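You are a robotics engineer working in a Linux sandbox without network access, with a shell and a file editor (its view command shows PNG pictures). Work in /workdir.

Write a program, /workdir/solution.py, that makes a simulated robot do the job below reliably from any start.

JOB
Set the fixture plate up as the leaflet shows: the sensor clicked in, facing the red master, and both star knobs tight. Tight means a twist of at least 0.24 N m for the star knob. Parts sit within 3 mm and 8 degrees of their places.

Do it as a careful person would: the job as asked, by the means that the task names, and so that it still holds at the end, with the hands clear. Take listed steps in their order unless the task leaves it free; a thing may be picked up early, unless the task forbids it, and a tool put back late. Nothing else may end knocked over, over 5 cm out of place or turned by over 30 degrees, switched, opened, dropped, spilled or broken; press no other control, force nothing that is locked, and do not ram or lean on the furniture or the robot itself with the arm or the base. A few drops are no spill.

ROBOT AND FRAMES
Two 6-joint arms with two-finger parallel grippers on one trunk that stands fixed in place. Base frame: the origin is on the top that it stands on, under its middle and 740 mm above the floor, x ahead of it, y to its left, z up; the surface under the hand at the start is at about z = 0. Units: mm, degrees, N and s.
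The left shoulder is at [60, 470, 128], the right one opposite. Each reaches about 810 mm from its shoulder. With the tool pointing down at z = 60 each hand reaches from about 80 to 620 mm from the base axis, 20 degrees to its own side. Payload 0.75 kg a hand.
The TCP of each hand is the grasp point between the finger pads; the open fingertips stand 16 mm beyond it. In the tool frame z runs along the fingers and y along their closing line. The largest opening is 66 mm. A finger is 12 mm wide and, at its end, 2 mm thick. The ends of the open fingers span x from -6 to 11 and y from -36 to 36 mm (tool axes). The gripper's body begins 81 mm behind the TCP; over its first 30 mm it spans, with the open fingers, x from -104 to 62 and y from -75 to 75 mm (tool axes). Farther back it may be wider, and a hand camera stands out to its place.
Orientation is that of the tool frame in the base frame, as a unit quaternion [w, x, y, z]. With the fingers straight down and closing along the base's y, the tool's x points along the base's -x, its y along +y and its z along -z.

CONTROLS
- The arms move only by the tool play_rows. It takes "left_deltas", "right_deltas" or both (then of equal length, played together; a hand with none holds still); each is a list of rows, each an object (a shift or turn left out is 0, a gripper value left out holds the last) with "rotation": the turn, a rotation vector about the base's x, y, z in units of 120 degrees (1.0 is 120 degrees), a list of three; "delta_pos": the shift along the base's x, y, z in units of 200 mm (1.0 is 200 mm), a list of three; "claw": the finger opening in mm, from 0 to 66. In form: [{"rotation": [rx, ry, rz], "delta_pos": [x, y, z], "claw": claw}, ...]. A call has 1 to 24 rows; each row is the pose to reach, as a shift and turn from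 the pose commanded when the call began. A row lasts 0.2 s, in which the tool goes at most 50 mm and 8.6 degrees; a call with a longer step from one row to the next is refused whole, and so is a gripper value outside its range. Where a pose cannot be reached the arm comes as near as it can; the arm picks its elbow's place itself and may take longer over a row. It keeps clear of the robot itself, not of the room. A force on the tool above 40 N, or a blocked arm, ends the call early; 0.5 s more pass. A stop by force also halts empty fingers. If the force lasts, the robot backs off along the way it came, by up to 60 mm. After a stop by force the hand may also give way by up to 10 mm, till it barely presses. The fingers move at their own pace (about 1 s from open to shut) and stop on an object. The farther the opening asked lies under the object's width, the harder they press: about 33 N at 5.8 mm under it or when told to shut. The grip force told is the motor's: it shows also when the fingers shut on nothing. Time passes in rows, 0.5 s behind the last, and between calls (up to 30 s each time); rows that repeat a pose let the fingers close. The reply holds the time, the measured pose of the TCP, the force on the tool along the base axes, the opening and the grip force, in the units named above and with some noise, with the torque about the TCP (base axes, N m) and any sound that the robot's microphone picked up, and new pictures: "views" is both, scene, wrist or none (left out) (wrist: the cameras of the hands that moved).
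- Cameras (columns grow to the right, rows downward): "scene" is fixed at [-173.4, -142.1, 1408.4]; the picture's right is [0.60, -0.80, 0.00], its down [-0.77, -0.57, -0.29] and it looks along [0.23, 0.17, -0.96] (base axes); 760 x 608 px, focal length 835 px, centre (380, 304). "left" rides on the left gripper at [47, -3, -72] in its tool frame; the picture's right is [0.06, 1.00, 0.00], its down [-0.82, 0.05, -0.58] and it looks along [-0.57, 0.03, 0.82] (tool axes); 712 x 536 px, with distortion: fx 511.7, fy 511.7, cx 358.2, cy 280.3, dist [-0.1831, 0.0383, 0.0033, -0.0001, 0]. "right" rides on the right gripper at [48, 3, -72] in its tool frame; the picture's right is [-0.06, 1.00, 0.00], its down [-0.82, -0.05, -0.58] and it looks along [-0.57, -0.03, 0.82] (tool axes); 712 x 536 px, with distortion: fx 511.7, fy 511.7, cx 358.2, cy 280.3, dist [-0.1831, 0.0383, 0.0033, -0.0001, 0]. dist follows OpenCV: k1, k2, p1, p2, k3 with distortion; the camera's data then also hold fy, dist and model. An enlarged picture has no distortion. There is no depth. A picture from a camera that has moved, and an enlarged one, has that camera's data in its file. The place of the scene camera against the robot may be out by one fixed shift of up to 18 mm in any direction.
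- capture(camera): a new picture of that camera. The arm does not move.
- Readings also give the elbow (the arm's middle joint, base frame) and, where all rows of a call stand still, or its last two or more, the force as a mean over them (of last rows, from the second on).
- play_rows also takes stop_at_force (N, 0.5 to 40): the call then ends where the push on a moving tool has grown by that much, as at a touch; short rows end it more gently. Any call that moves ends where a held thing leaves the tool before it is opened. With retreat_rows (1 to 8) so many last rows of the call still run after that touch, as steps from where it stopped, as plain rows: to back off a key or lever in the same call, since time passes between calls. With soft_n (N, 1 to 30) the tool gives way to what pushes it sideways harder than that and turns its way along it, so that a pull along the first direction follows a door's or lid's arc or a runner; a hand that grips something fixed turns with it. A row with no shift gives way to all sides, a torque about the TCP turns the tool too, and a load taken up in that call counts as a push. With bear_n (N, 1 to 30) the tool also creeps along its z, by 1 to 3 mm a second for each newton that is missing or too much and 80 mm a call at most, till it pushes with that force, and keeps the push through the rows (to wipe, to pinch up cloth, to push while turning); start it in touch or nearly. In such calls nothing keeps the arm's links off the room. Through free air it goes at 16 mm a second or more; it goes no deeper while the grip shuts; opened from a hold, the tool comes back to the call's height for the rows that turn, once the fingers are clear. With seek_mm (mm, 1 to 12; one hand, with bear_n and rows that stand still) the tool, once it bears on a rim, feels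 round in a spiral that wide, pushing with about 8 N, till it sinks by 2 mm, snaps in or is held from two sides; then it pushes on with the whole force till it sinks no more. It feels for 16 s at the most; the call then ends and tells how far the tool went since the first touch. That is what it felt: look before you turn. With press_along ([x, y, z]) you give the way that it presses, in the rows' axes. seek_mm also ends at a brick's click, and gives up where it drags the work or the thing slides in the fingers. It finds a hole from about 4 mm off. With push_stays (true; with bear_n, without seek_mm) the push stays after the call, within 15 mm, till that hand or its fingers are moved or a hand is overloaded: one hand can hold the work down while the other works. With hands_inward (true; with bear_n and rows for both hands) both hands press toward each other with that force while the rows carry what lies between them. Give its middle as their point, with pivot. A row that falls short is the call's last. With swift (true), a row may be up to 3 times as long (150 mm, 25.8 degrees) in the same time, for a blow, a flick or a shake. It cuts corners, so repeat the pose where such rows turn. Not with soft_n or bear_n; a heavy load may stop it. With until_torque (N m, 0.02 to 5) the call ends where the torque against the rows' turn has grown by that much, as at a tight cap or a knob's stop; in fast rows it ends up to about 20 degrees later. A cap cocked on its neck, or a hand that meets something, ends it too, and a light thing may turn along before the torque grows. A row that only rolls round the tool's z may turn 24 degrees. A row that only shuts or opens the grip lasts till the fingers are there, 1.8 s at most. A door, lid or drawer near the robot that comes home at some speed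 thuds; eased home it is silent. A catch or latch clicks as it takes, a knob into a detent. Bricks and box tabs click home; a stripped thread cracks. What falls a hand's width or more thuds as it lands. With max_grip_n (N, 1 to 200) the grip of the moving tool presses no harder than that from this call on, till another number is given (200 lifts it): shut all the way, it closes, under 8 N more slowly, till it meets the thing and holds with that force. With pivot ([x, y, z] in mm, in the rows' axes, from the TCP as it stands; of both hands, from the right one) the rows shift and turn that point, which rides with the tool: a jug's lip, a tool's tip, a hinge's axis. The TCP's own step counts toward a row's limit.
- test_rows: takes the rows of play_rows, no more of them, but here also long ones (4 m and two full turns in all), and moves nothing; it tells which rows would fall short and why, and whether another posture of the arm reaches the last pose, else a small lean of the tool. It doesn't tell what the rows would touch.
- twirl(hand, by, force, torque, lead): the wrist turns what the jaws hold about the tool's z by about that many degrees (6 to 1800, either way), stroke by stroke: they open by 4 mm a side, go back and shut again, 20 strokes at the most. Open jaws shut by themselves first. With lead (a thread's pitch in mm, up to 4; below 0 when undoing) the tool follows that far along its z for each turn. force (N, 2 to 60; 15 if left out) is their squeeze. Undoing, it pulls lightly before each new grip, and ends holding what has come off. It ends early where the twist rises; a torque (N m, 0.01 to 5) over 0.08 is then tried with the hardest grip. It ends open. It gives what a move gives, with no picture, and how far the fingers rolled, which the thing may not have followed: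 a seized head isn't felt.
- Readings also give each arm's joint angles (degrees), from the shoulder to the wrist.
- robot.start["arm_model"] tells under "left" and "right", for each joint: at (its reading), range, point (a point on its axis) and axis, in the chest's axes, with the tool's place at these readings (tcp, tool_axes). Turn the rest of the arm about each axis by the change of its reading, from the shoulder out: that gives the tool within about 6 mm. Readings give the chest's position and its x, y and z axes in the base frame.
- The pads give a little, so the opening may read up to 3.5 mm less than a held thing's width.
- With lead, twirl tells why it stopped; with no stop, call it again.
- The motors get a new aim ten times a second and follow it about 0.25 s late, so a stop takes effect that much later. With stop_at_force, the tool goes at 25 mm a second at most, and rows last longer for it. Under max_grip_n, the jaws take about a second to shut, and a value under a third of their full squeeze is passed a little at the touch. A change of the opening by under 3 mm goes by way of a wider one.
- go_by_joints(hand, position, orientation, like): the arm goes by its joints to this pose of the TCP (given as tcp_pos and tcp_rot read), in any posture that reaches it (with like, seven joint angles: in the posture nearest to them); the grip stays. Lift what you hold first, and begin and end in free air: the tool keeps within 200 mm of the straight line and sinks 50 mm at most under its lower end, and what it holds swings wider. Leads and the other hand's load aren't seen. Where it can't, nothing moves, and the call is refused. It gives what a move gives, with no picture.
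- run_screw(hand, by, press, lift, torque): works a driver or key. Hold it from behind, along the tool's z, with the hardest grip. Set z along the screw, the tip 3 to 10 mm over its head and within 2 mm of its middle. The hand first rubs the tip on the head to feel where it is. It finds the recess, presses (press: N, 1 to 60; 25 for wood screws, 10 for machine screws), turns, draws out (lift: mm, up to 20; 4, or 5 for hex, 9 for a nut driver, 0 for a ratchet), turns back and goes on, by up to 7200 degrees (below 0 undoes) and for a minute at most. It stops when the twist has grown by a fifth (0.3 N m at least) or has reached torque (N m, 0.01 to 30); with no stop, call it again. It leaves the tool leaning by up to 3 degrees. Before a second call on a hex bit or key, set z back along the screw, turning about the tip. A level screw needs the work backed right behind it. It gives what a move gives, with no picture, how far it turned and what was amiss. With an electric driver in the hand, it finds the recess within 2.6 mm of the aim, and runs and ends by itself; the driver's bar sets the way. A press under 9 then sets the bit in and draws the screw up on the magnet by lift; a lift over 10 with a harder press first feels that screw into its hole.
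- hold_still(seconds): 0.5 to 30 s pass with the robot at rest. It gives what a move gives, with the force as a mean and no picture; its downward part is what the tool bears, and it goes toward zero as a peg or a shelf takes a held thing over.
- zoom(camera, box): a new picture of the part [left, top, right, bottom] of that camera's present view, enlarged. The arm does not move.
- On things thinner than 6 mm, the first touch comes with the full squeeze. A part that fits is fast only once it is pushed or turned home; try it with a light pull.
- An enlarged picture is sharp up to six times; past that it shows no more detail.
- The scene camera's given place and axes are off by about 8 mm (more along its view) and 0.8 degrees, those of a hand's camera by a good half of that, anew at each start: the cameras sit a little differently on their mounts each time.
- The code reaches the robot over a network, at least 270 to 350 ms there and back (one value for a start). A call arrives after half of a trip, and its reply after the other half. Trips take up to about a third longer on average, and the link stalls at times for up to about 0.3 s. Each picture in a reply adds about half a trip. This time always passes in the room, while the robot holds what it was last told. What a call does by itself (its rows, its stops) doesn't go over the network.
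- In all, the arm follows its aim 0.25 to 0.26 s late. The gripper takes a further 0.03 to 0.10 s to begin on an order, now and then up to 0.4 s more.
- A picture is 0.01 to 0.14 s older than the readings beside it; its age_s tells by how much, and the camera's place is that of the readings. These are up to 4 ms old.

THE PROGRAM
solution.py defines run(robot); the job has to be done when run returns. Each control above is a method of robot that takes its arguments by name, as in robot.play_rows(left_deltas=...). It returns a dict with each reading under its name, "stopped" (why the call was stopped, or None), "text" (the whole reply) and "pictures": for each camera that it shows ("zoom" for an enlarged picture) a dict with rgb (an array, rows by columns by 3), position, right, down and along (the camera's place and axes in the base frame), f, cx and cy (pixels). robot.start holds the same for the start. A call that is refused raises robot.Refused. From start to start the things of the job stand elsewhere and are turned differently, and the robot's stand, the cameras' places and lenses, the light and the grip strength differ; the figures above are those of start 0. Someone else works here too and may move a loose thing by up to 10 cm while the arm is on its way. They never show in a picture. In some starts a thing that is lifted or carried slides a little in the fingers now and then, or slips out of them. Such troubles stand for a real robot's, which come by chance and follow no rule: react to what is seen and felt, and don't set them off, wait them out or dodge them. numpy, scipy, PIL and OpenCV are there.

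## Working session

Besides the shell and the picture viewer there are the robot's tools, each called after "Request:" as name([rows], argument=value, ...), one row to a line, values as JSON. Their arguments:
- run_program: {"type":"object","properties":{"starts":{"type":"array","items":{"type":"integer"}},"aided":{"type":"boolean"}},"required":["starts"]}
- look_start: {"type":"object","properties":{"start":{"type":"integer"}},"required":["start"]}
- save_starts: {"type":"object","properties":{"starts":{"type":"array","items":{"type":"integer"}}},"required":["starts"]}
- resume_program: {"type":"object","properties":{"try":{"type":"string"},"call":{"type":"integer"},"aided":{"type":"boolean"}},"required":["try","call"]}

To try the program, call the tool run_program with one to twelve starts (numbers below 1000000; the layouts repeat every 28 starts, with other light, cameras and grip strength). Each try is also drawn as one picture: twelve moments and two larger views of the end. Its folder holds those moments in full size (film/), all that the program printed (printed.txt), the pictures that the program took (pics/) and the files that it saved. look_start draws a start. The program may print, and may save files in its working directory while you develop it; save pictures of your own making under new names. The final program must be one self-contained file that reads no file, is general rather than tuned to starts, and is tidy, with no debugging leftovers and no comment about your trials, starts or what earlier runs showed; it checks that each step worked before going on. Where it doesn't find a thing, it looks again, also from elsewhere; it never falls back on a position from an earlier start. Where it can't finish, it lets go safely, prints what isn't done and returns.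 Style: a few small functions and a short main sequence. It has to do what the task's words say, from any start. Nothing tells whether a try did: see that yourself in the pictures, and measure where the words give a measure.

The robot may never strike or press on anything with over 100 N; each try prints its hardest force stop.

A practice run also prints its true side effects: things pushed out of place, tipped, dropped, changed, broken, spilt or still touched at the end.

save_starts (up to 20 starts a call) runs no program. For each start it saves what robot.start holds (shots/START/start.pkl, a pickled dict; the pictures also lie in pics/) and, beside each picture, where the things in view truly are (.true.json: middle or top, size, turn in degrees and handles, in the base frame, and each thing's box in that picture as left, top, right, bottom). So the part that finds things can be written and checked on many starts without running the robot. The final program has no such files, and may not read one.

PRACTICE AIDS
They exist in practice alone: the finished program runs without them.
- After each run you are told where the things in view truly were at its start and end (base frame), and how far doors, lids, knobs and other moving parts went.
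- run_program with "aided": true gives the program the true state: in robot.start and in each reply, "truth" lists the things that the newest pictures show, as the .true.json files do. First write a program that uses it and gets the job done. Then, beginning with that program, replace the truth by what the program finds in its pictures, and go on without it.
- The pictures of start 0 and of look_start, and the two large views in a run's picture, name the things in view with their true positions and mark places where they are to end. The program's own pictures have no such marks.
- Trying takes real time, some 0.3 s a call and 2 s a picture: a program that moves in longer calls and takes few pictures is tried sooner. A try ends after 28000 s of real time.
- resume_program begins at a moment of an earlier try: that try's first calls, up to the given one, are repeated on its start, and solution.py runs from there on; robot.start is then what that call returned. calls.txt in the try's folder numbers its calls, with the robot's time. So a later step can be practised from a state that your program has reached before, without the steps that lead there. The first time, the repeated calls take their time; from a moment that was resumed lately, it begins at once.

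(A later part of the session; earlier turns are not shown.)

View /workdir/tmp/a.png

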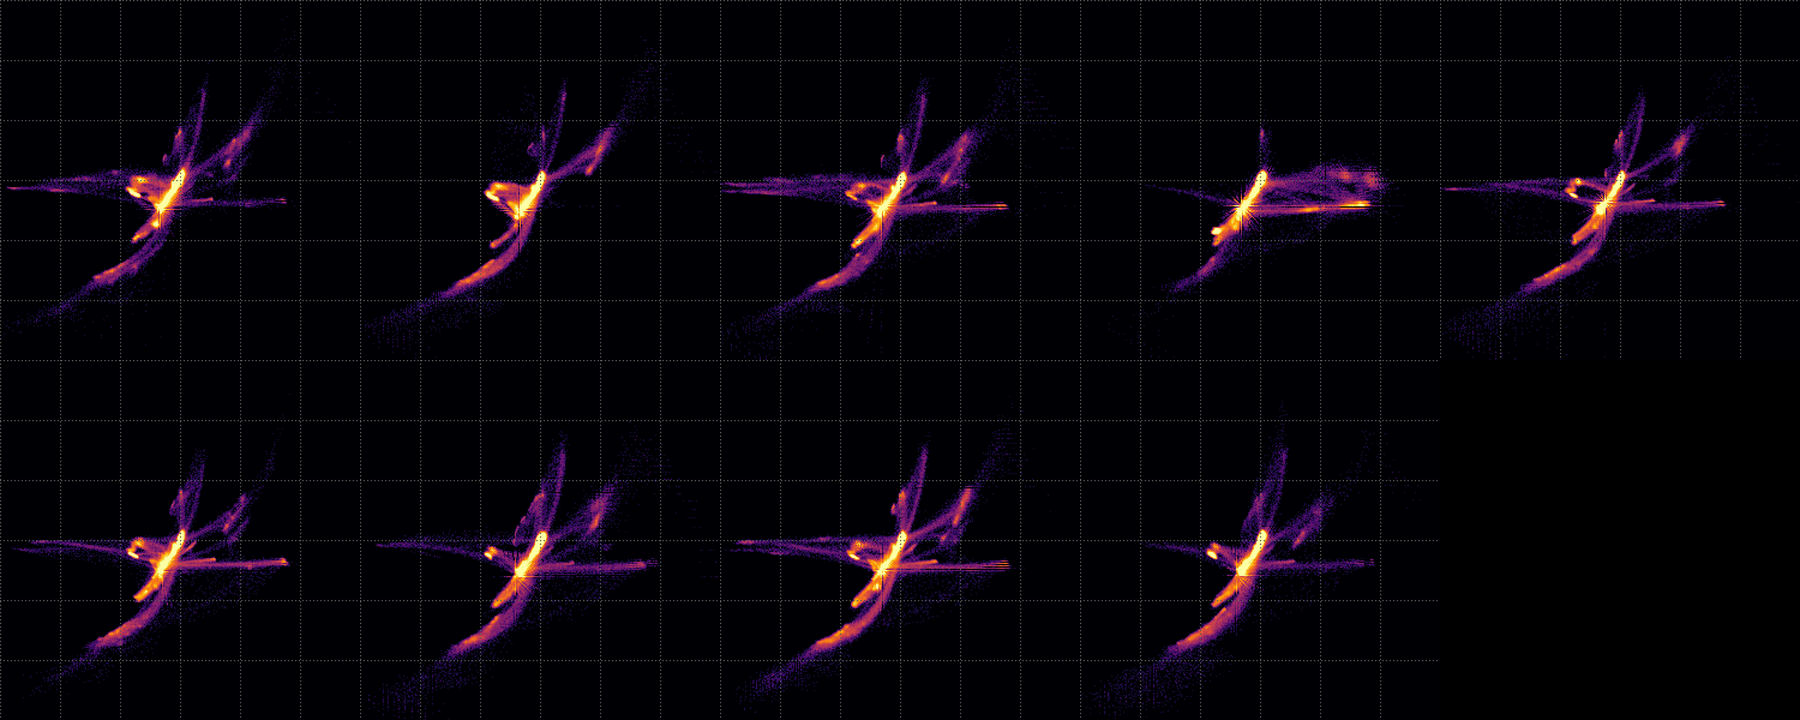

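```bash
cd /workdir && ls . src dev runs && wc -l src/* && cat src/a_core.py src/b_kin.py src/c_shape.py
```

```text
.:
dev
pics
runs
shots
solution.py
src
start0
tmp

dev:
base0.py
base1.py
build.sh
cal1.py
cal2.py
cal3.py
cal4.py
cal5.py
fake.py
kin0.py
lag.py
lib.py
meas.py
meas2.py
meas3.py
meas4.py
meas5.py
meas6.py
mont.py
photo.py
r_survey.py
show.py
t_cal.py
t_cal2.py
t_col.py
t_path.py
t_show.py
tab.py
truth.py

runs:
002_start1
003_start1
005_start0
005_start10
005_start11
005_start12
005_start2
005_start3
005_start4
005_start5
005_start6
005_start7
005_start8
005_start9
006_start1
007_start0
007_start11
008_start11
009_start11
010_start0
011_start0
012_start0
013_start0
013_start13
013_start3
013_start30
013_start37
013_start42
013_start5
013_start7
014_start0
014_start3
014_start30
014_start37
014_start42
014_start7

src:
a_core.py
b_kin.py
c_shape.py
d_models.py
d_parts.py
e_view.py
f_arm.py
g_room.py
h_calibrate.py
i_survey.py
   95 src/a_core.py
   52 src/b_kin.py
  114 src/c_shape.py
   28 src/d_models.py
   87 src/d_parts.py
  124 src/e_view.py
   93 src/f_arm.py
   88 src/g_room.py
  129 src/h_calibrate.py
   46 src/i_survey.py
  856 total
"""Sets up the housing fixture plate as its leaflet shows.

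Lengths are in mm and angles in degrees. A pose is a 4 x 4 matrix in the base frame.
"""
import functools
import itertools
from dataclasses import dataclass, field

import cv2
import numpy as np
from scipy.ndimage import gaussian_filter1d, map_coordinates
from scipy.optimize import least_squares
from scipy.spatial import ConvexHull
from scipy.spatial.transform import Rotation

UP = np.array([0.0, 0.0, 1.0])
HANDS = ("left", "right")


class Trouble(Exception):
    """A step did not work; the message says what was seen or felt."""


# ---------------------------------------------------------------- poses

def shift(x=0.0, y=0.0, z=0.0):
    x, y, z = np.broadcast_arrays(x, y, z)
    out = np.tile(np.eye(4), x.shape + (1, 1))
    out[..., :3, 3] = np.stack([x, y, z], -1)
    return out


def turn(axis, degrees):
    i, j = {"x": (1, 2), "y": (2, 0), "z": (0, 1)}[axis]
    angle = np.radians(degrees)
    out = np.tile(np.eye(4), np.shape(angle) + (1, 1))
    out[..., i, i] = out[..., j, j] = np.cos(angle)
    out[..., j, i], out[..., i, j] = np.sin(angle), -np.sin(angle)
    return out


def pose(position, rotation_vector=(0, 0, 0)):
    out = shift(*position)
    out[:3, :3] = Rotation.from_rotvec(rotation_vector, degrees=True).as_matrix()
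    return out


def inverse(frame):
    return np.linalg.inv(frame)


def apply(frame, points):
    return points @ np.swapaxes(frame[..., :3, :3], -1, -2) + (
        frame[..., None, :3, 3] if frame.ndim > 2 else frame[:3, 3])


def norm(vectors):
    return np.linalg.norm(vectors, axis=-1)


def unit(vectors):
    return vectors / (norm(vectors)[..., None] + 1e-12)


def difference(goal, frame):
    """The shift and the turn, in base axes, that take frame to goal."""
    spin = Rotation.from_matrix(goal[:3, :3] @ frame[:3, :3].T).as_rotvec(degrees=True)
    return goal[:3, 3] - frame[:3, 3], spin


def moved(frame, by=(0, 0, 0), spin=(0, 0, 0)):
    """The frame shifted and turned about its own origin, in base axes."""
    out = pose(frame[:3, 3] + by, spin)
    out[:3, :3] = out[:3, :3] @ frame[:3, :3]
    return out


def raised(frame, height):
    return shift(z=height) @ frame


def wrap(angle, period=360.0):
    return (angle + period / 2) % period - period / 2


def heading(frame):
    return np.degrees(np.arctan2(frame[..., 1, 0], frame[..., 0, 0]))


def lean(frame):
    """The angle between the frame's z and the vertical."""
    return np.degrees(np.arccos(np.clip(frame[..., 2, 2], -1, 1)))


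TOOL_DOWN = turn("y", 180)


# ---------------------------------------------------------------- kinematics

UPPER_ARM, FOREARM, WRIST_TO_TCP = np.array([59.55, 300.0]), 300.0, 199.8
JOINT_LOW = np.array([-170, -95, 32, -160, 15, -168])
JOINT_HIGH = np.array([170, 65, 165, 160, 120, 168])
# Spread of an arm's errors: joint zeros, camera shift, camera turn, foot shift, links, skew of axes, foot tilt.
ERROR_SPREAD = np.r_[1.5, 1, 1, 3, 3, 3, [4] * 3, [0.45] * 3, [2] * 3, [0.7] * 2, [0.1] * 4, [0.3] * 2]
NO_ERRORS = np.zeros(len(ERROR_SPREAD))


def chain(shoulder, joints, errors=NO_ERRORS):
    """The frames of the elbow, the wrist and the tool at these joint angles."""
    q = np.moveaxis(joints + errors[:6], -1, 0)
    foot, links, skew, tilt = np.split(errors[12:], [3, 5, 9])
    elbow = (shift(*(shoulder + foot)) @ turn("x", tilt[0]) @ turn("y", tilt[1]) @ turn("z", q[0])
             @ turn("x", skew[0]) @ turn("y", q[1]) @ shift(UPPER_ARM[0], 0, UPPER_ARM[1] + links[0]))
    wrist = elbow @ turn("x", skew[1]) @ turn("y", q[2]) @ shift(z=FOREARM + links[1])
    tool = (wrist @ turn("z", q[3]) @ turn("x", skew[2]) @ turn("y", q[4]) @ turn("x", skew[3])
            @ turn("z", q[5]) @ shift(z=WRIST_TO_TCP))
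    return elbow, wrist, tool


def solve_joints(shoulder, tool):
    """The joint angles, elbow up, of an arm without errors. Too far a pose gives a straight arm."""
    wrist = tool[..., :3, 3] - WRIST_TO_TCP * tool[..., :3, 2] - shoulder
    out, upper = norm(wrist[..., :2]), norm(UPPER_ARM)
    crank = np.arctan2(*UPPER_ARM)
    bend = np.arccos(np.clip((norm(wrist) ** 2 - upper ** 2 - FOREARM ** 2) / (2 * upper * FOREARM), -1, 1))
    rise = np.arctan2(out, wrist[..., 2]) - np.arctan2(FOREARM * np.sin(bend), upper + FOREARM * np.cos(bend))
    q1, q2, q3 = np.degrees([np.arctan2(wrist[..., 1], wrist[..., 0]), rise - crank, bend + crank])
    rest = turn("y", -q2 - q3) @ turn("z", -q1) @ tool
    q4, q5, q6 = np.degrees([np.arctan2(rest[..., 1, 2], rest[..., 0, 2]),
                             np.arccos(np.clip(rest[..., 2, 2], -1, 1)),
                             np.arctan2(rest[..., 2, 1], -rest[..., 2, 0])])
    return np.stack([q1, q2, q3, q4, q5, q6], -1)


def joint_room(joints):
    """How many degrees the nearest joint is from its limit."""
    return np.minimum(joints - JOINT_LOW, JOINT_HIGH - joints).min(-1)


def read_pose(reply, hand):
    w, x, y, z = reply[hand + "_tcp_rot"]
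    return pose(reply[hand + "_tcp_pos"], Rotation.from_quat([x, y, z, w]).as_rotvec(degrees=True))


def camera_pose(picture):
    axes = Rotation.from_matrix(np.array([picture["right"], picture["down"], picture["along"]]).T)
    return pose(picture["position"], axes.as_rotvec(degrees=True))


# ---------------------------------------------------------------- shapes

def ring(radius, z=0.0, x=0.0, y=0.0, sides=24):
    angle = np.arange(sides) * 2 * np.pi / sides
    return np.c_[x + radius * np.cos(angle), y + radius * np.sin(angle), np.full(sides, z)]


def oblong(x0, x1, y0, y1, z=0.0, cut=0.0):
    """A rectangle at height z with its corners cut off."""
    corners = [(x0, y0 + cut), (x0 + cut, y0), (x1 - cut, y0), (x1, y0 + cut),
               (x1, y1 - cut), (x1 - cut, y1), (x0 + cut, y1), (x0, y1 - cut)]
    return np.c_[corners[::1 if cut else 2], np.full(8 if cut else 4, z)]


def prism(outline, z0, z1):
    return np.vstack([np.c_[np.array(outline)[:, :2], np.full(len(outline), z)] for z in (z0, z1)])


def box(x0, x1, y0, y1, z0, z1, cut=0.0):
    return prism(oblong(x0, x1, y0, y1, cut=cut), z0, z1)


def turned(*profile, x=0.0, y=0.0, sides=24):
    """The corners of a round body, from pairs of radius and height."""
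    return np.vstack([ring(radius, z, x, y, sides) for radius, z in profile])


def edge_samples(start, end, normal_a, normal_b, step):
    """Rows of point, direction and the normals of the two faces that meet there."""
    count = max(1, round(norm(end - start) / step))
    points = start + (np.arange(count)[:, None] + 0.5) / count * (end - start)
    return np.hstack([points, np.tile(np.r_[unit(end - start), normal_a, normal_b], (count, 1))])


class Solid:
    """A convex body, given by its corners."""

    def __init__(self, corners, colour=None):
        self.hull = ConvexHull(corners)
        self.corners, self.colour = corners[self.hull.vertices], colour
        self.planes = np.unique(self.hull.equations.round(5) + 0.0, axis=0)
        self.middle = (corners.min(0) + corners.max(0)) / 2
        self.radius = norm(corners - self.middle).max()
        self.frame = np.vstack([self.corners, self.edges(max(3.0, self.radius / 12))[:, :3]])

    def edges(self, step):
        hull, normals = self.hull, self.hull.equations[:, :3]
        return np.vstack([
            edge_samples(*hull.points[np.delete(hull.simplices[a], k)], normals[a], normals[b], step)
            for a, others in enumerate(hull.neighbors) for k, b in enumerate(others)
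            if a < b and normals[a] @ normals[b] < 0.9999])

    def distance(self, points):
        """A lower bound of each point's distance from the body; below zero inside it."""
        return (points @ self.planes[:, :3].T + self.planes[:, 3]).max(-1)

    def hides(self, points, eye):
        """Which points have this body between them and the eye."""
        height = points @ self.planes[:, :3].T + self.planes[:, 3] + 0.05
        rate = self.planes[:, :3] @ eye + self.planes[:, 3] + 0.05 - height
        at = -height / np.where(np.abs(rate) < 1e-9, 1e-9, rate)
        return np.where(rate < 0, at, 0).max(-1) < np.where(rate >= 0, at, 1).min(-1)


class Shape:
    """Convex solids that touch one another, and outlines (holes, labels) drawn on their faces."""

    def __init__(self, solids, marks=(), step=1.5):
        self.solids = solids
        self.corners = np.vstack([solid.corners for solid in solids])
        self.middle = (self.corners.min(0) + self.corners.max(0)) / 2
        self.radius = norm(self.corners - self.middle).max()
        rows = []
        for solid in solids:
            samples = solid.edges(step)
            for other in solids:
                if other is not solid:
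                    samples = samples[other.distance(samples[:, :3]) > 0.02]
            rows.append(samples)
        for outline in marks:
            normal = unit(np.cross(outline[1] - outline[0], outline[2] - outline[1]))
            rows += [edge_samples(a, b, normal, -normal, step) for a, b in zip(outline, np.roll(outline, -1, 0))]
        self.samples = np.vstack(rows)
        self.is_mark = (self.samples[:, 6:9] * self.samples[:, 9:]).sum(1) < -0.999

    def seen_edges(self, eye):
        """The samples on outlines and sharp creases that show from eye, given in the shape's frame."""
        points, normal_a, normal_b = self.samples[:, :3], self.samples[:, 6:9], self.samples[:, 9:]
        sight = unit(eye - points)
        a, b = (sight * normal_a).sum(1), (sight * normal_b).sum(1)
        crease = (np.minimum(a, b) > 0) & ((normal_a * normal_b).sum(1) < 0.8)
        samples = self.samples[np.where(self.is_mark, a > 0.15, (a * b < 0) | crease)]
        return samples[~self.hides(samples[:, :3], eye)]

    def hides(self, points, eye):
        return np.any([solid.hides(points, eye) for solid in self.solids], 0)


def gap(shape, poses, other, at, cap=25.0):
    """The room, up to cap, between a shape at each of these poses and another shape."""
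    there = inverse(at) @ poses
    room = np.full(len(poses), cap)
    if norm(apply(there, shape.middle[None]) - other.middle).min() > shape.radius + other.radius + cap:
        return room
    back = inverse(there)
    for mine, theirs in itertools.product(shape.solids, other.solids):
        near = np.maximum(theirs.distance(apply(there, mine.middle[None]))[:, 0] - mine.radius,
                          mine.distance(apply(back, theirs.middle[None]))[:, 0] - theirs.radius) < room
        if near.any():
            room[near] = np.min([room[near], theirs.distance(apply(there[near], mine.frame)).min(1),
                                 mine.distance(apply(back[near], theirs.frame)).min(1)], 0)
    return room
```

```bash
cd /workdir && cat src/d_models.py src/d_parts.py src/e_view.py
```

```text
# ---------------------------------------------------------------- the robot and the plate

@functools.lru_cache(maxsize=None)
def fingers(opening):
    one = np.vstack([oblong(-2, 8.5, 0, 1.5, 16), oblong(-21, 27, 4.5, 25, -38), oblong(-27, 27, 4.5, 25, -48),
                     oblong(-21, 21, 5, 25, -75)]) + [0, opening / 2, 0]
    return Shape([Solid(one), Solid(one * [1, -1, 1])], step=10)


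GRIPPER_BODY = Shape([Solid(box(-33, 33, -77, 77, -103, -70)), Solid(box(33, 63, -14, 14, -98, -70)),
                      Solid(box(-106, -33, -26, 26, -142, -84)), Solid(box(-33, 33, -42, 42, -235, -103))], step=50)
ARM_FOOT = Shape([Solid(turned((112, 0), (112, 22), sides=12)), Solid(turned((80, 22), (80, 170), sides=12)),
                  Solid(box(-215, -80, -65, 65, 0, 80))], step=50)
TRUNK = Shape([Solid(turned((47, 0), (47, 50), sides=12)), Solid(turned((30, 50), (30, 800), sides=12))], step=50)
# Where things may stand, as long as the table has not been looked over.
UNSEEN = Shape([Solid(box(-100, 900, -900, 900, 0, 95)),
                Solid(np.vstack([oblong(400, 900, -500, 500), oblong(600, 900, -500, 500, 290)]))], step=500)

PLATE_TOP, DOWEL_HEIGHT, STUD_HEIGHT = 32.0, 11.0, 52.0
BUSHINGS = np.array([(x, y, 0.0) for x in (-24, 0, 24) for y in (42, -42)] + [(0, 102, 0), (0, -102, 0)])
DOWELS = [(a * x, b * y) for x, y in ((26.5, 62), (47, 41.5)) for a in (1, -1) for b in (1, -1)] + [(62, 19), (62, -19)]
PLATE = Shape(
    [Solid(box(-64, 78, -120, 120, -17, 0, 4)), Solid(box(-70, 82, -138, 138, -PLATE_TOP, -17, 8))]
    + [Solid(turned((4, 0), (4, STUD_HEIGHT - 1.2), (2.8, STUD_HEIGHT), y=y, sides=12)) for y in (72, -72)]
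    + [Solid(turned((3, 0), (3, DOWEL_HEIGHT - 1.4), (1.6, DOWEL_HEIGHT), x=x, y=y, sides=8)) for x, y in DOWELS],
    [ring(6.1, 0, x, y) for x, y, _ in BUSHINGS], step=5)


# ---------------------------------------------------------------- the parts

@dataclass(eq=False)
class Kind:
    """A kind of part. Its frame is the one that it has on the plate, with the origin on its seat."""
    name: str
    shape: Shape
    colour: str
    undersides: list  # directions that can point down when it rests on the table
    grips: list = ()  # where the fingers can take it: middle, closing direction, width
    turns: int = 1  # how many turns about its z leave it looking the same

    def symmetries(self):
        return turn("z", np.arange(self.turns) * 360 / self.turns)

    def rests(self):
        """Its poses on the table with its middle over the origin, upright first."""
        normals, out = ConvexHull(self.shape.corners).equations[:, :3], []
        for side in self.undersides:
            frame = np.eye(4)
            frame[:3, :3] = Rotation.align_vectors([-UP], [normals[(normals @ side).argmax()]])[0].as_matrix()
            middle = apply(frame, self.shape.middle)
            out.append(shift(-middle[0], -middle[1], -apply(frame, self.shape.corners)[:, 2].min()) @ frame)
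        return np.array(out)


X, Y, Z = np.eye(3)
ROUND = 24


def stem(end, base):
    """A peg of 8 mm from height base to its chamfered end."""
    return turned((4, base), (4, end + 1.3 * np.sign(base - end)), (2.7, end))


def locator(name, colour, web):
    solids = [box(-12, 0, -12, 22, 0, 21), box(0, 22, -12, 0, 0, 21),
              np.vstack([oblong(-12, 0, -12, 9.5, 21), oblong(-12, -2, -12, 9.5, 24)]),
              np.vstack([oblong(0, 9.5, -12, 0, 21), oblong(0, 9.5, -12, -2, 24)])]
    if web:
        solids.append(np.vstack([prism([(0, 0), (side, 0), (0, side)], 0, top) for side, top in ((13.8, 17), (11, 21))]))
    shape = Shape([Solid(corners, colour) for corners in solids],
                  [ring(3.3, z, x, y)[::way] for x, y in ((15, -5.5), (-5.5, 15)) for z, way in ((21, 1), (0, -1))])
    return Kind(name, shape, colour, [-Z, Z, -X, -Y, X + Y],
                [((5, -6, 10), X, 34), ((-6, 5, 10), Y, 34), ((-3, -3, 12), Z, 24)])


PIN = Kind("rest pin", Shape([Solid(turned((8, 0), (8, 11.1), (7.1, 12)), "brass"), Solid(stem(-12, 0), "brass")]),
           "brass", [-Z, Z, X], [((0, 0, 6), Y, 16)], ROUND)
POST = Kind("heel post", Shape([Solid(turned((9, 0), (9, 31.2), (8.2, 32)), "steel"), Solid(stem(-12, 0), "steel"),
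                                Solid(stem(42, 32), "steel")]),
            "steel", [-Z, X], [((0, 0, 16), Y, 18), ((0, 0, 24), Y, 18)], ROUND)
ORANGE = locator("orange corner locator", "orange", True)
BLUE = locator("blue corner locator", "blue", False)
HOLDER = Kind("sensor holder",
              Shape([Solid(box(-12, 12, -25, 25, 0, 16, 2), "dark"), Solid(box(8.5, 11.5, -14, 14, 16, 27.3), "dark")],
                    [ring(3.3, z, 0, y)[::way] for y in (19, -19) for z, way in ((16, 1), (0, -1))]
                    + [oblong(-6.9, 6.9, -12.4, 12.4, 16)]),
              "dark", [-Z, X, -X, Y, -Y, Z - X / 2], [((0, 0, 8), X, 24), ((0, 0, 8), Y, 50)])
SENSOR = Kind("sensor",
              Shape([Solid(box(-6.5, 6.5, -12, 12, 0, 33.2, 1), "green"),
                     Solid(turned((4, 33.2), (4, 40.6), (3.4, 41.2)), "steel"),
                     Solid(box(-2, 2, -10, -6, 33.2, 34.4), "orange")],
                    [np.array([(-6.5, 8, 13), (-6.5, -8, 13), (-6.5, -8, 25), (-6.5, 8, 25)])]),
              "green", [-Z, X, -X, Y, -Y], [((0, 0, 26), Y, 24), ((0, 0, 18), Y, 24), ((0, 0, 24), X, 13)])
MASTER = Kind("master",
              Shape([Solid(prism([(-40, 40), (-40, -51), (-36, -55), (36, -55), (40, -51), (40, 51), (36, 55),
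                                  (-25, 55)], 0, 19.6), "red"),
                     Solid(turned((8, 19.6), (8, 32)), "dark"), Solid(turned((14, 32), (14, 50), (12, 52)), "dark")],
                    [oblong(-34, -22.5, -23, 23, 19.6)], step=3),
              "red", [-Z], [((0, 0, 42), turn("z", angle)[:3, 0], 28) for angle in range(0, 180, 15)])
STRAP = Kind("clamp strap",
             Shape([Solid(prism([(-40, -9), (-38, -11), (16, -11), (36, -6), (36, 6), (16, 11), (-38, 11), (-40, 9)],
                                0, 11.9), "dark")],
                   [ring(4.6, z, x)[::way] for x in (0, -30) for z, way in ((11.9, 1), (0, -1))]),
             "dark", [-Z, Y], [((-13, 0, 6), Y, 22), ((0, 0, 6), Y, 22), ((-15, 0, 6), Z, 12)])
KNOB = Kind("star knob",
            Shape([Solid(turned((8.5, 0), (8.5, 13)), "steel"), Solid(turned((13, 13), (13, 24), (12, 25)), "dark")]
                  + [Solid(turned((5, 13), (5, 24), (4, 25), x=x, y=y, sides=12), "dark")
                     for x, y, _ in ring(11, sides=6)], [ring(7, 25.3)]),
            "dark", [-Z, Z, Y], [((0, 0, 19), Y, 28)], 6)
RACK = Kind("pin rack", Shape([Solid(box(-100, 100, -22, 22, 0, 17, 2), "white")], step=4), "white", [-Z], turns=2)
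LEAFLET = Shape([Solid(np.vstack([oblong(0, 193, -210, 210), oblong(150, 193, -210, 210, 265)]))], step=10)


# ---------------------------------------------------------------- pictures

class View:
    """A picture without distortion, and the pose that its camera had."""

    maps = {}

    def __init__(self, picture, where):
        self.pose, self.f = where, picture["f"]
        self.centre = np.array([picture["cx"], picture["cy"]]) - 0.5
        self.rgb = np.ascontiguousarray(picture["rgb"], np.uint8)
        self.blind = np.zeros(self.rgb.shape[:2], np.uint8)
        if "dist" in picture:
            self.straighten(picture["dist"])
        self.blind[:3] = self.blind[-3:] = self.blind[:, :3] = self.blind[:, -3:] = 1
        self.border = self.blind

    def straighten(self, distortion, margin=(44, 32)):
        key = (self.f, *self.centre, *distortion)
        if key not in self.maps:
            old, new = (np.array([[self.f, 0, x], [0, self.f, y], [0, 0, 1]])
                        for x, y in (self.centre, self.centre + margin))
            size = tuple(np.array(self.blind.shape[::-1]) + 2 * np.array(margin))
            self.maps[key] = cv2.initUndistortRectifyMap(old, np.array(distortion), None, new, size, cv2.CV_32FC1)
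        self.rgb = cv2.remap(self.rgb, *self.maps[key], cv2.INTER_CUBIC, borderMode=cv2.BORDER_REPLICATE)
        self.blind = cv2.remap(self.blind, *self.maps[key], cv2.INTER_NEAREST, borderValue=1)
        self.centre = self.centre + margin

    def project(self, points):
        local = (points - self.pose[:3, 3]) @ self.pose[:3, :3]
        return self.centre + self.f * local[..., :2] / np.maximum(local[..., 2:], 1.0)

    def rays(self, pixels):
        flat = (np.asarray(pixels, float) - self.centre) / self.f
        return np.concatenate([flat, np.ones_like(flat[..., :1])], -1) @ self.pose[:3, :3].T

    def at_height(self, pixels, z):
        rays = self.rays(pixels)
        return self.pose[:3, 3] + rays * ((z - self.pose[2, 3]) / np.minimum(rays[..., 2], -0.02))[..., None]

    def shows(self, pixels):
        x, y = np.moveaxis(np.clip(pixels, 0, np.array(self.blind.shape[::-1]) - 1).round().astype(int), -1, 0)
        return self.blind[y, x] == 0

    def outline(self, shape, where):
        """The shape's silhouette as a mask."""
        mask = np.zeros_like(self.blind)
        for solid in shape.solids:
            points = apply(where, solid.frame)
            points = points[(points - self.pose[:3, 3]) @ self.pose[:3, 2] > 10]
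            if len(points) > 2:
                pixels = self.project(points).clip(-20000, 20000).round().astype(np.int32)
                cv2.fillConvexPoly(mask, cv2.convexHull(pixels), 1)
        return mask

    def nearest_edges(self, pixels, normals, reach):
        """How far along its normal each pixel has a clear edge, and whether it has one."""
        steps = np.arange(-np.ceil(reach) - 2, np.ceil(reach) + 3)
        along = normals[:, None, ::-1] * [1, -1]
        lines = pixels[:, None] + normals[:, None] * steps[:, None]
        profile = np.mean([cv2.remap(self.rgb, (lines + side * along).astype(np.float32), None, cv2.INTER_LINEAR,
                                     borderMode=cv2.BORDER_REPLICATE) for side in (-1.2, 0, 1.2)], 0)
        slope = norm(profile[:, 2:] - profile[:, :-2])
        before, here, after = slope[:, :-2], slope[:, 1:-1], slope[:, 2:]
        strength = here / (norm(profile[:, 2:-2]) * 0.03 + 5)
        offsets = steps[2:-2] + 0.5 * (after - before) / np.maximum(2 * here - before - after, 1e-6)
        peak = (here >= before) & (here > after) & (strength > 1) & (np.abs(offsets) < reach)
        merit = np.where(peak, np.sqrt(strength) * np.exp(-1.5 * np.minimum(np.abs(offsets / reach), 2) ** 2), 0)
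        best = np.arange(len(pixels)), merit.argmax(1)
        return np.where(peak[best], offsets[best], 0), peak[best]


def match_edges(shape, where, view, reach, blockers=()):
    """For the shape's edge samples in view: the way to the picture's edge in pixels, whether there is one,
    and how that way shrinks with a shift (mm) and a turn (degrees) of the shape about its middle."""
    eye = view.pose[:3, 3]
    samples = shape.seen_edges(apply(inverse(where), eye))
    points, directions = apply(where, samples[:, :3]), samples[:, 3:6] @ where[:3, :3].T
    pixels = view.project(points)
    along = view.project(points + 0.1 * directions) - pixels
    depth = (points - eye) @ view.pose[:3, 2]
    keep = view.shows(pixels) & (norm(along) * depth > 0.03 * view.f)
    for other, at in blockers:
        keep &= ~other.hides(apply(inverse(at), points), apply(inverse(at), eye))
    if not keep.any():
        return np.zeros(0), np.zeros(0, bool), np.zeros((0, 6))
    points, pixels, normals = points[keep], pixels[keep], unit(along[keep, ::-1] * [1, -1])
    offsets, found = view.nearest_edges(pixels, normals, reach)
    rate = np.c_[view.f * normals, -(normals * (pixels - view.centre)).sum(1)] @ view.pose[:3, :3].T
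    rate /= depth[keep, None]
    return offsets, found, np.c_[rate, np.radians(np.cross(points - apply(where, shape.middle), rate))]


@dataclass
class Fit:
    pose: np.ndarray
    score: float
    samples: int
    information: np.ndarray


def fit_edges(shape, start, views, spread, reaches=(8, 5, 3, 2, 1.5, 1.5), axes=np.eye(3), blockers=()):
    """The pose at which the shape's edges lie best on those of the pictures.

    spread tells how far it may lie from start: three shifts and three turns along the given axes.
    The score is the share of the shape's edges that the pictures bear out."""
    both = np.kron(np.eye(2), axes)
    prior = both @ np.diag(1 / np.square(spread, dtype=float)) @ both.T
    centred, change = start @ shift(*shape.middle), np.zeros(6)
    for reach in reaches:
        where = moved(centred, change[:3], change[3:]) @ shift(*-shape.middle)
        offsets, found, rates = map(np.concatenate, zip(*(match_edges(shape, where, view, reach, blockers)
                                                          for view in views)))
        step = np.zeros(6)
        for _ in range(4):
            left = offsets - rates @ step
            weights = found / (1 + (left / (0.25 * reach)) ** 2) / (0.7 * reach) ** 2
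            information = rates.T @ (rates * weights[:, None])
            step = np.linalg.solve(information + prior, rates.T @ (weights * offsets) - prior @ change)
        change = change + step
    score = (found * np.exp(-0.5 * (offsets - rates @ step) ** 2 / 0.7 ** 2)).sum() / (len(found) + 10)
    return Fit(moved(centred, change[:3], change[3:]) @ shift(*-shape.middle), score, len(found), information)
```

```bash
cd /workdir && cat src/f_arm.py src/g_room.py src/i_survey.py
```

```text
# ---------------------------------------------------------------- arms

OPEN = 66


class Arm:
    """One arm. It reads its poses with errors; the poses that go in and out of here are true ones."""

    def __init__(self, robot, hand):
        start = robot.start
        self.robot, self.hand = robot, hand
        self.shoulder = np.add(start["chest position"], start["arm_model"][hand]["point"][1])
        self.mount = inverse(read_pose(start, hand)) @ camera_pose(start["pictures"][hand])
        self.errors = NO_ERRORS
        self.load = None
        self.take(start)

    def take(self, reply):
        self.reply, self.read = reply, read_pose(reply, self.hand)
        self.joints = solve_joints(self.shoulder, self.read)
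        self.width = reply[self.hand + "_width"]
        self.force = np.array(reply[self.hand + "_contact_force"])
        return reply

    @property
    def tool(self):
        return chain(self.shoulder, self.joints, self.errors)[2]

    def camera(self, joints, errors):
        return chain(self.shoulder, joints, errors)[2] @ moved(self.mount, errors[6:9], errors[9:12])

    def joints_for(self, tool):
        aim = tool
        for _ in range(5):
            joints = solve_joints(self.shoulder, aim)
            aim = aim @ inverse(chain(self.shoulder, joints, self.errors)[2]) @ tool
        return joints

    def reaches(self, tool):
        return joint_room(self.joints_for(tool)) > 0

    def play(self, poses, claw=None, **options):
        """Plays one row for each pose. They count from where the hand is, so its lag is made up for."""
        rows = []
        for aim in chain(self.shoulder, self.joints_for(np.array(poses)))[2]:
            by, spin = difference(aim, self.read)
            rows.append({"delta_pos": (by / 200).tolist(), "rotation": (spin / 120).tolist()})
        if claw is not None:
            rows[0]["claw"] = float(claw)
        return self.take(self.robot.play_rows(**{self.hand + "_deltas": rows}, **options))

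    def line(self, goal, step=40.0):
        by, spin = difference(goal, self.tool)
        count = int(max(norm(by) / step, norm(spin) / 7)) + 1
        return [moved(self.tool, by * share, spin * share) for share in np.arange(1, count + 1) / count]

    def joint_path(self, stops):
        legs = [np.linspace(a, b, int((np.abs(b - a) / [1.5, 1.5, 2, 4, 3, 4]).max()) + 2)[1:]
                for a, b in zip(stops, stops[1:])]
        return chain(self.shoulder, np.vstack([stops[0], *legs]), self.errors)[2]

    def follow(self, path, claw=None):
        """Goes along a path of closely spaced poses."""
        while len(path):
            rows, last = [], self.tool
            while len(path) and len(rows) < 24:
                steps = [difference(there, last) for there in path[:12]]
                near = [norm(by) < 46 and norm(spin) < 8 for by, spin in steps] + [False]
                count = near.index(False)
                last = path[count - 1] if count else moved(last, steps[0][0] / 2, steps[0][1] / 2)
                rows.append(last)
                path = path[count:]
            if self.play(rows, claw)["stopped"]:
                raise Trouble(f"the {self.hand} arm was stopped on its way: {self.reply['stopped']}")

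    def look(self):
        """A picture from the hand's camera with the arm at rest."""
        picture = self.play([self.tool], views="wrist")["pictures"][self.hand]
        joints = solve_joints(self.shoulder, camera_pose(picture) @ inverse(self.mount))
        view = View(picture, self.camera(joints, self.errors))
        view.arm, view.joints, view.opening = self, joints, self.width
        return view


def place_view(view):
    """Gives a view its camera's pose by the arm's errors, and masks the fingers in it."""
    arm = view.arm
    view.pose = arm.camera(view.joints, arm.errors)
    tool = chain(arm.shoulder, view.joints, arm.errors)[2]
    view.blind = view.border | cv2.dilate(view.outline(fingers(round(view.opening)), tool), np.ones((9, 9)))
    return view


# ---------------------------------------------------------------- getting about

class Room:
    """What stands on the table, and the ways that the arms can take between those things."""

    def __init__(self, robot):
        self.arms = [Arm(robot, hand) for hand in HANDS]
        self.robot_parts = [(TRUNK, np.eye(4))] + [(ARM_FOOT, shift(*arm.shoulder[:2])) for arm in self.arms]
        self.fixed = [(UNSEEN, np.eye(4))]
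        self.plate = None
        self.parts = []
        self.working = None
        self.random = np.random.default_rng(0)

    def obstacles(self, without=()):
        return self.robot_parts + self.fixed + [(part.kind.shape, part.pose) for part in self.parts
                                                if part not in without and part.pose is not None]

    def space(self, shape, poses, without=()):
        """The room that a shape has at each of these poses; the table does not count."""
        return np.min([gap(shape, poses, *other) for other in self.obstacles(without)], 0)

    def hand_space(self, tools, opening, without=()):
        """The room for the hand at each of these poses. Its body needs more than its fingers."""
        body = np.minimum(self.space(GRIPPER_BODY, tools), apply(tools, GRIPPER_BODY.corners)[..., 2].min(1))
        return np.minimum(body - 5, self.space(fingers(round(opening)), tools, without))

    def is_free(self, arm, path, opening):
        """Whether a path keeps well clear of everything; at its ends it may be as close as they are."""
        room = np.minimum(self.hand_space(path, opening), path[:, 2, 3] - 20)
        if arm.load:
            room = np.minimum(room, self.space(arm.load.kind.shape, path @ arm.load.in_hand))
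        gone = np.cumsum(np.r_[0, norm(np.diff(path[:, :3, 3], axis=0))])
        needed = np.minimum(room[0] + 0.15 * gone, room[-1] + 0.15 * (gone[-1] - gone)) - 3
        return (room > np.minimum(needed, 16)).all()

    def paths(self, arm, goal):
        """Ways to the goal by the joints: the direct one, then ever higher and wider ones."""
        start, end = arm.joints, arm.joints_for(goal)
        yield arm.joint_path([start, end])
        for attempt in range(200):
            stops = [arm.joints_for(raised(tool, (25, 50, 90, 140)[attempt % 4])) for tool in (arm.tool, goal)]
            stops.insert(1, np.mean(stops, 0))
            stray = self.random.normal(size=(3, 6)) * [0.1, 0.3, 0.3, 0.1, 0.3, 0.1] * min(attempt // 4 * 8, 80)
            stops = np.clip(stops + stray * [[0.4], [1], [0.4]], JOINT_LOW, JOINT_HIGH)
            yield arm.joint_path([start, *stops, end])

    def travel(self, arm, goal, claw=None):
        """Takes the hand through free air to the goal; the other arm makes way first."""
        if self.working not in (None, arm):
            self.park(self.working)
        for path in self.paths(arm, goal):
            if self.is_free(arm, path, max(arm.width, claw or 0)):
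                self.working = arm
                return arm.follow(path[1:], claw)
        raise Trouble(f"the {arm.hand} arm has no free way to {goal[:3, 3].round()}")

    def park(self, arm):
        side = np.sign(arm.shoulder[1])
        self.working = arm
        self.travel(arm, shift(arm.shoulder[0] + 290, arm.shoulder[1] + 30 * side, 230) @ TOOL_DOWN)
        self.working = None

    def viewpoints(self, arm, targets, distances, count=600, steepest=40):
        """Random free poses from which the arm's camera sees one of the targets above its fingers."""
        draw = self.random.uniform
        axes = (turn("z", draw(-180, 180, count)) @ turn("y", 47 - draw(0, steepest, count))
                @ turn("x", draw(-20, 20, count)) @ TOOL_DOWN)
        back = arm.mount[:3, 3] + np.outer(draw(*distances, count), unit(arm.mount[:3, :3] @ [0, -0.22, 1]))
        tools = shift(*self.random.choice(targets, count).T) @ axes @ shift(*-back.T)
        tools = tools[joint_room(arm.joints_for(tools)) > 4]
        return tools[self.hand_space(tools, OPEN) > 15] if len(tools) else tools

    def look_from(self, arm, tool):
        self.travel(arm, tool, OPEN)
        return place_view(arm.look())


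def travel_order(arm, tools):
    """The poses in an order that keeps the joints' way short."""
    joints, here, left = arm.joints_for(np.array(tools)), arm.joints, list(range(len(tools)))
    while left:
        nearest = min(left, key=lambda i: np.abs(joints[i] - here).max())
        left.remove(nearest)
        here = joints[nearest]
        yield tools[nearest]


# ---------------------------------------------------------------- looking over the table

def table_cells(room):
    """Points all over the part of the table that the arms can reach."""
    cells = np.mgrid[-40:620:30, -660:661:30, 10:11].reshape(3, -1).T.astype(float)
    keep = np.min([norm(cells - arm.shoulder) for arm in room.arms], 0) < 640
    for shape, at in room.robot_parts:
        keep &= np.min([solid.distance(apply(inverse(at), cells)) for solid in shape.solids], 0) > 0
    return cells[keep]


def coverage(room, view, cameras, cells):
    """Which cells each of these camera poses would show well, judging by a view from the same camera."""
    local = apply(inverse(cameras), cells)
    pixels = view.centre + view.f * local[..., :2] / np.maximum(local[..., 2:], 1)
    way = cameras[:, None, :3, 3] - cells
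    good = (norm(way) < 480) & (unit(way)[..., 2] > 0.68)
    for margin in ((30, 0), (-30, 0), (0, 30), (0, -30)):
        good &= view.shows(pixels + margin)
    for row, camera in zip(good, cameras):
        for shape, at in room.robot_parts:
            if row.any():
                row[row] = ~shape.hides(apply(inverse(at), cells[row]), apply(inverse(at), camera[:3, 3]))
    return good


def survey(room, views, cells, looks=2):
    """Takes more pictures until each cell shows in so many of the views."""
    wanted = np.maximum(looks - np.sum([coverage(room, view, view.pose[None], cells)[0] for view in views], 0), 0)
    arms = sorted(room.arms, key=lambda arm: arm is not room.working)
    options = []
    for arm in arms:
        tools = room.viewpoints(arm, cells, (300, 420), 2000, 35)
        sample = next(view for view in views if view.arm is arm)
        options += zip(itertools.repeat(arm), tools, coverage(room, sample, tools @ arm.mount, cells))
    chosen = []
    while len(chosen) < 30:
        arm, tool, shown = options.pop(int(np.argmax([option[2] @ wanted ** 2 for option in options])))
        if shown @ wanted ** 2 < 8:
            break
        chosen.append((arm, tool))
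        wanted = np.maximum(wanted - shown, 0)
    return [room.look_from(arm, tool) for arm in arms
            for tool in travel_order(arm, [tool for owner, tool in chosen if owner is arm] or np.zeros((0, 4, 4)))]
```

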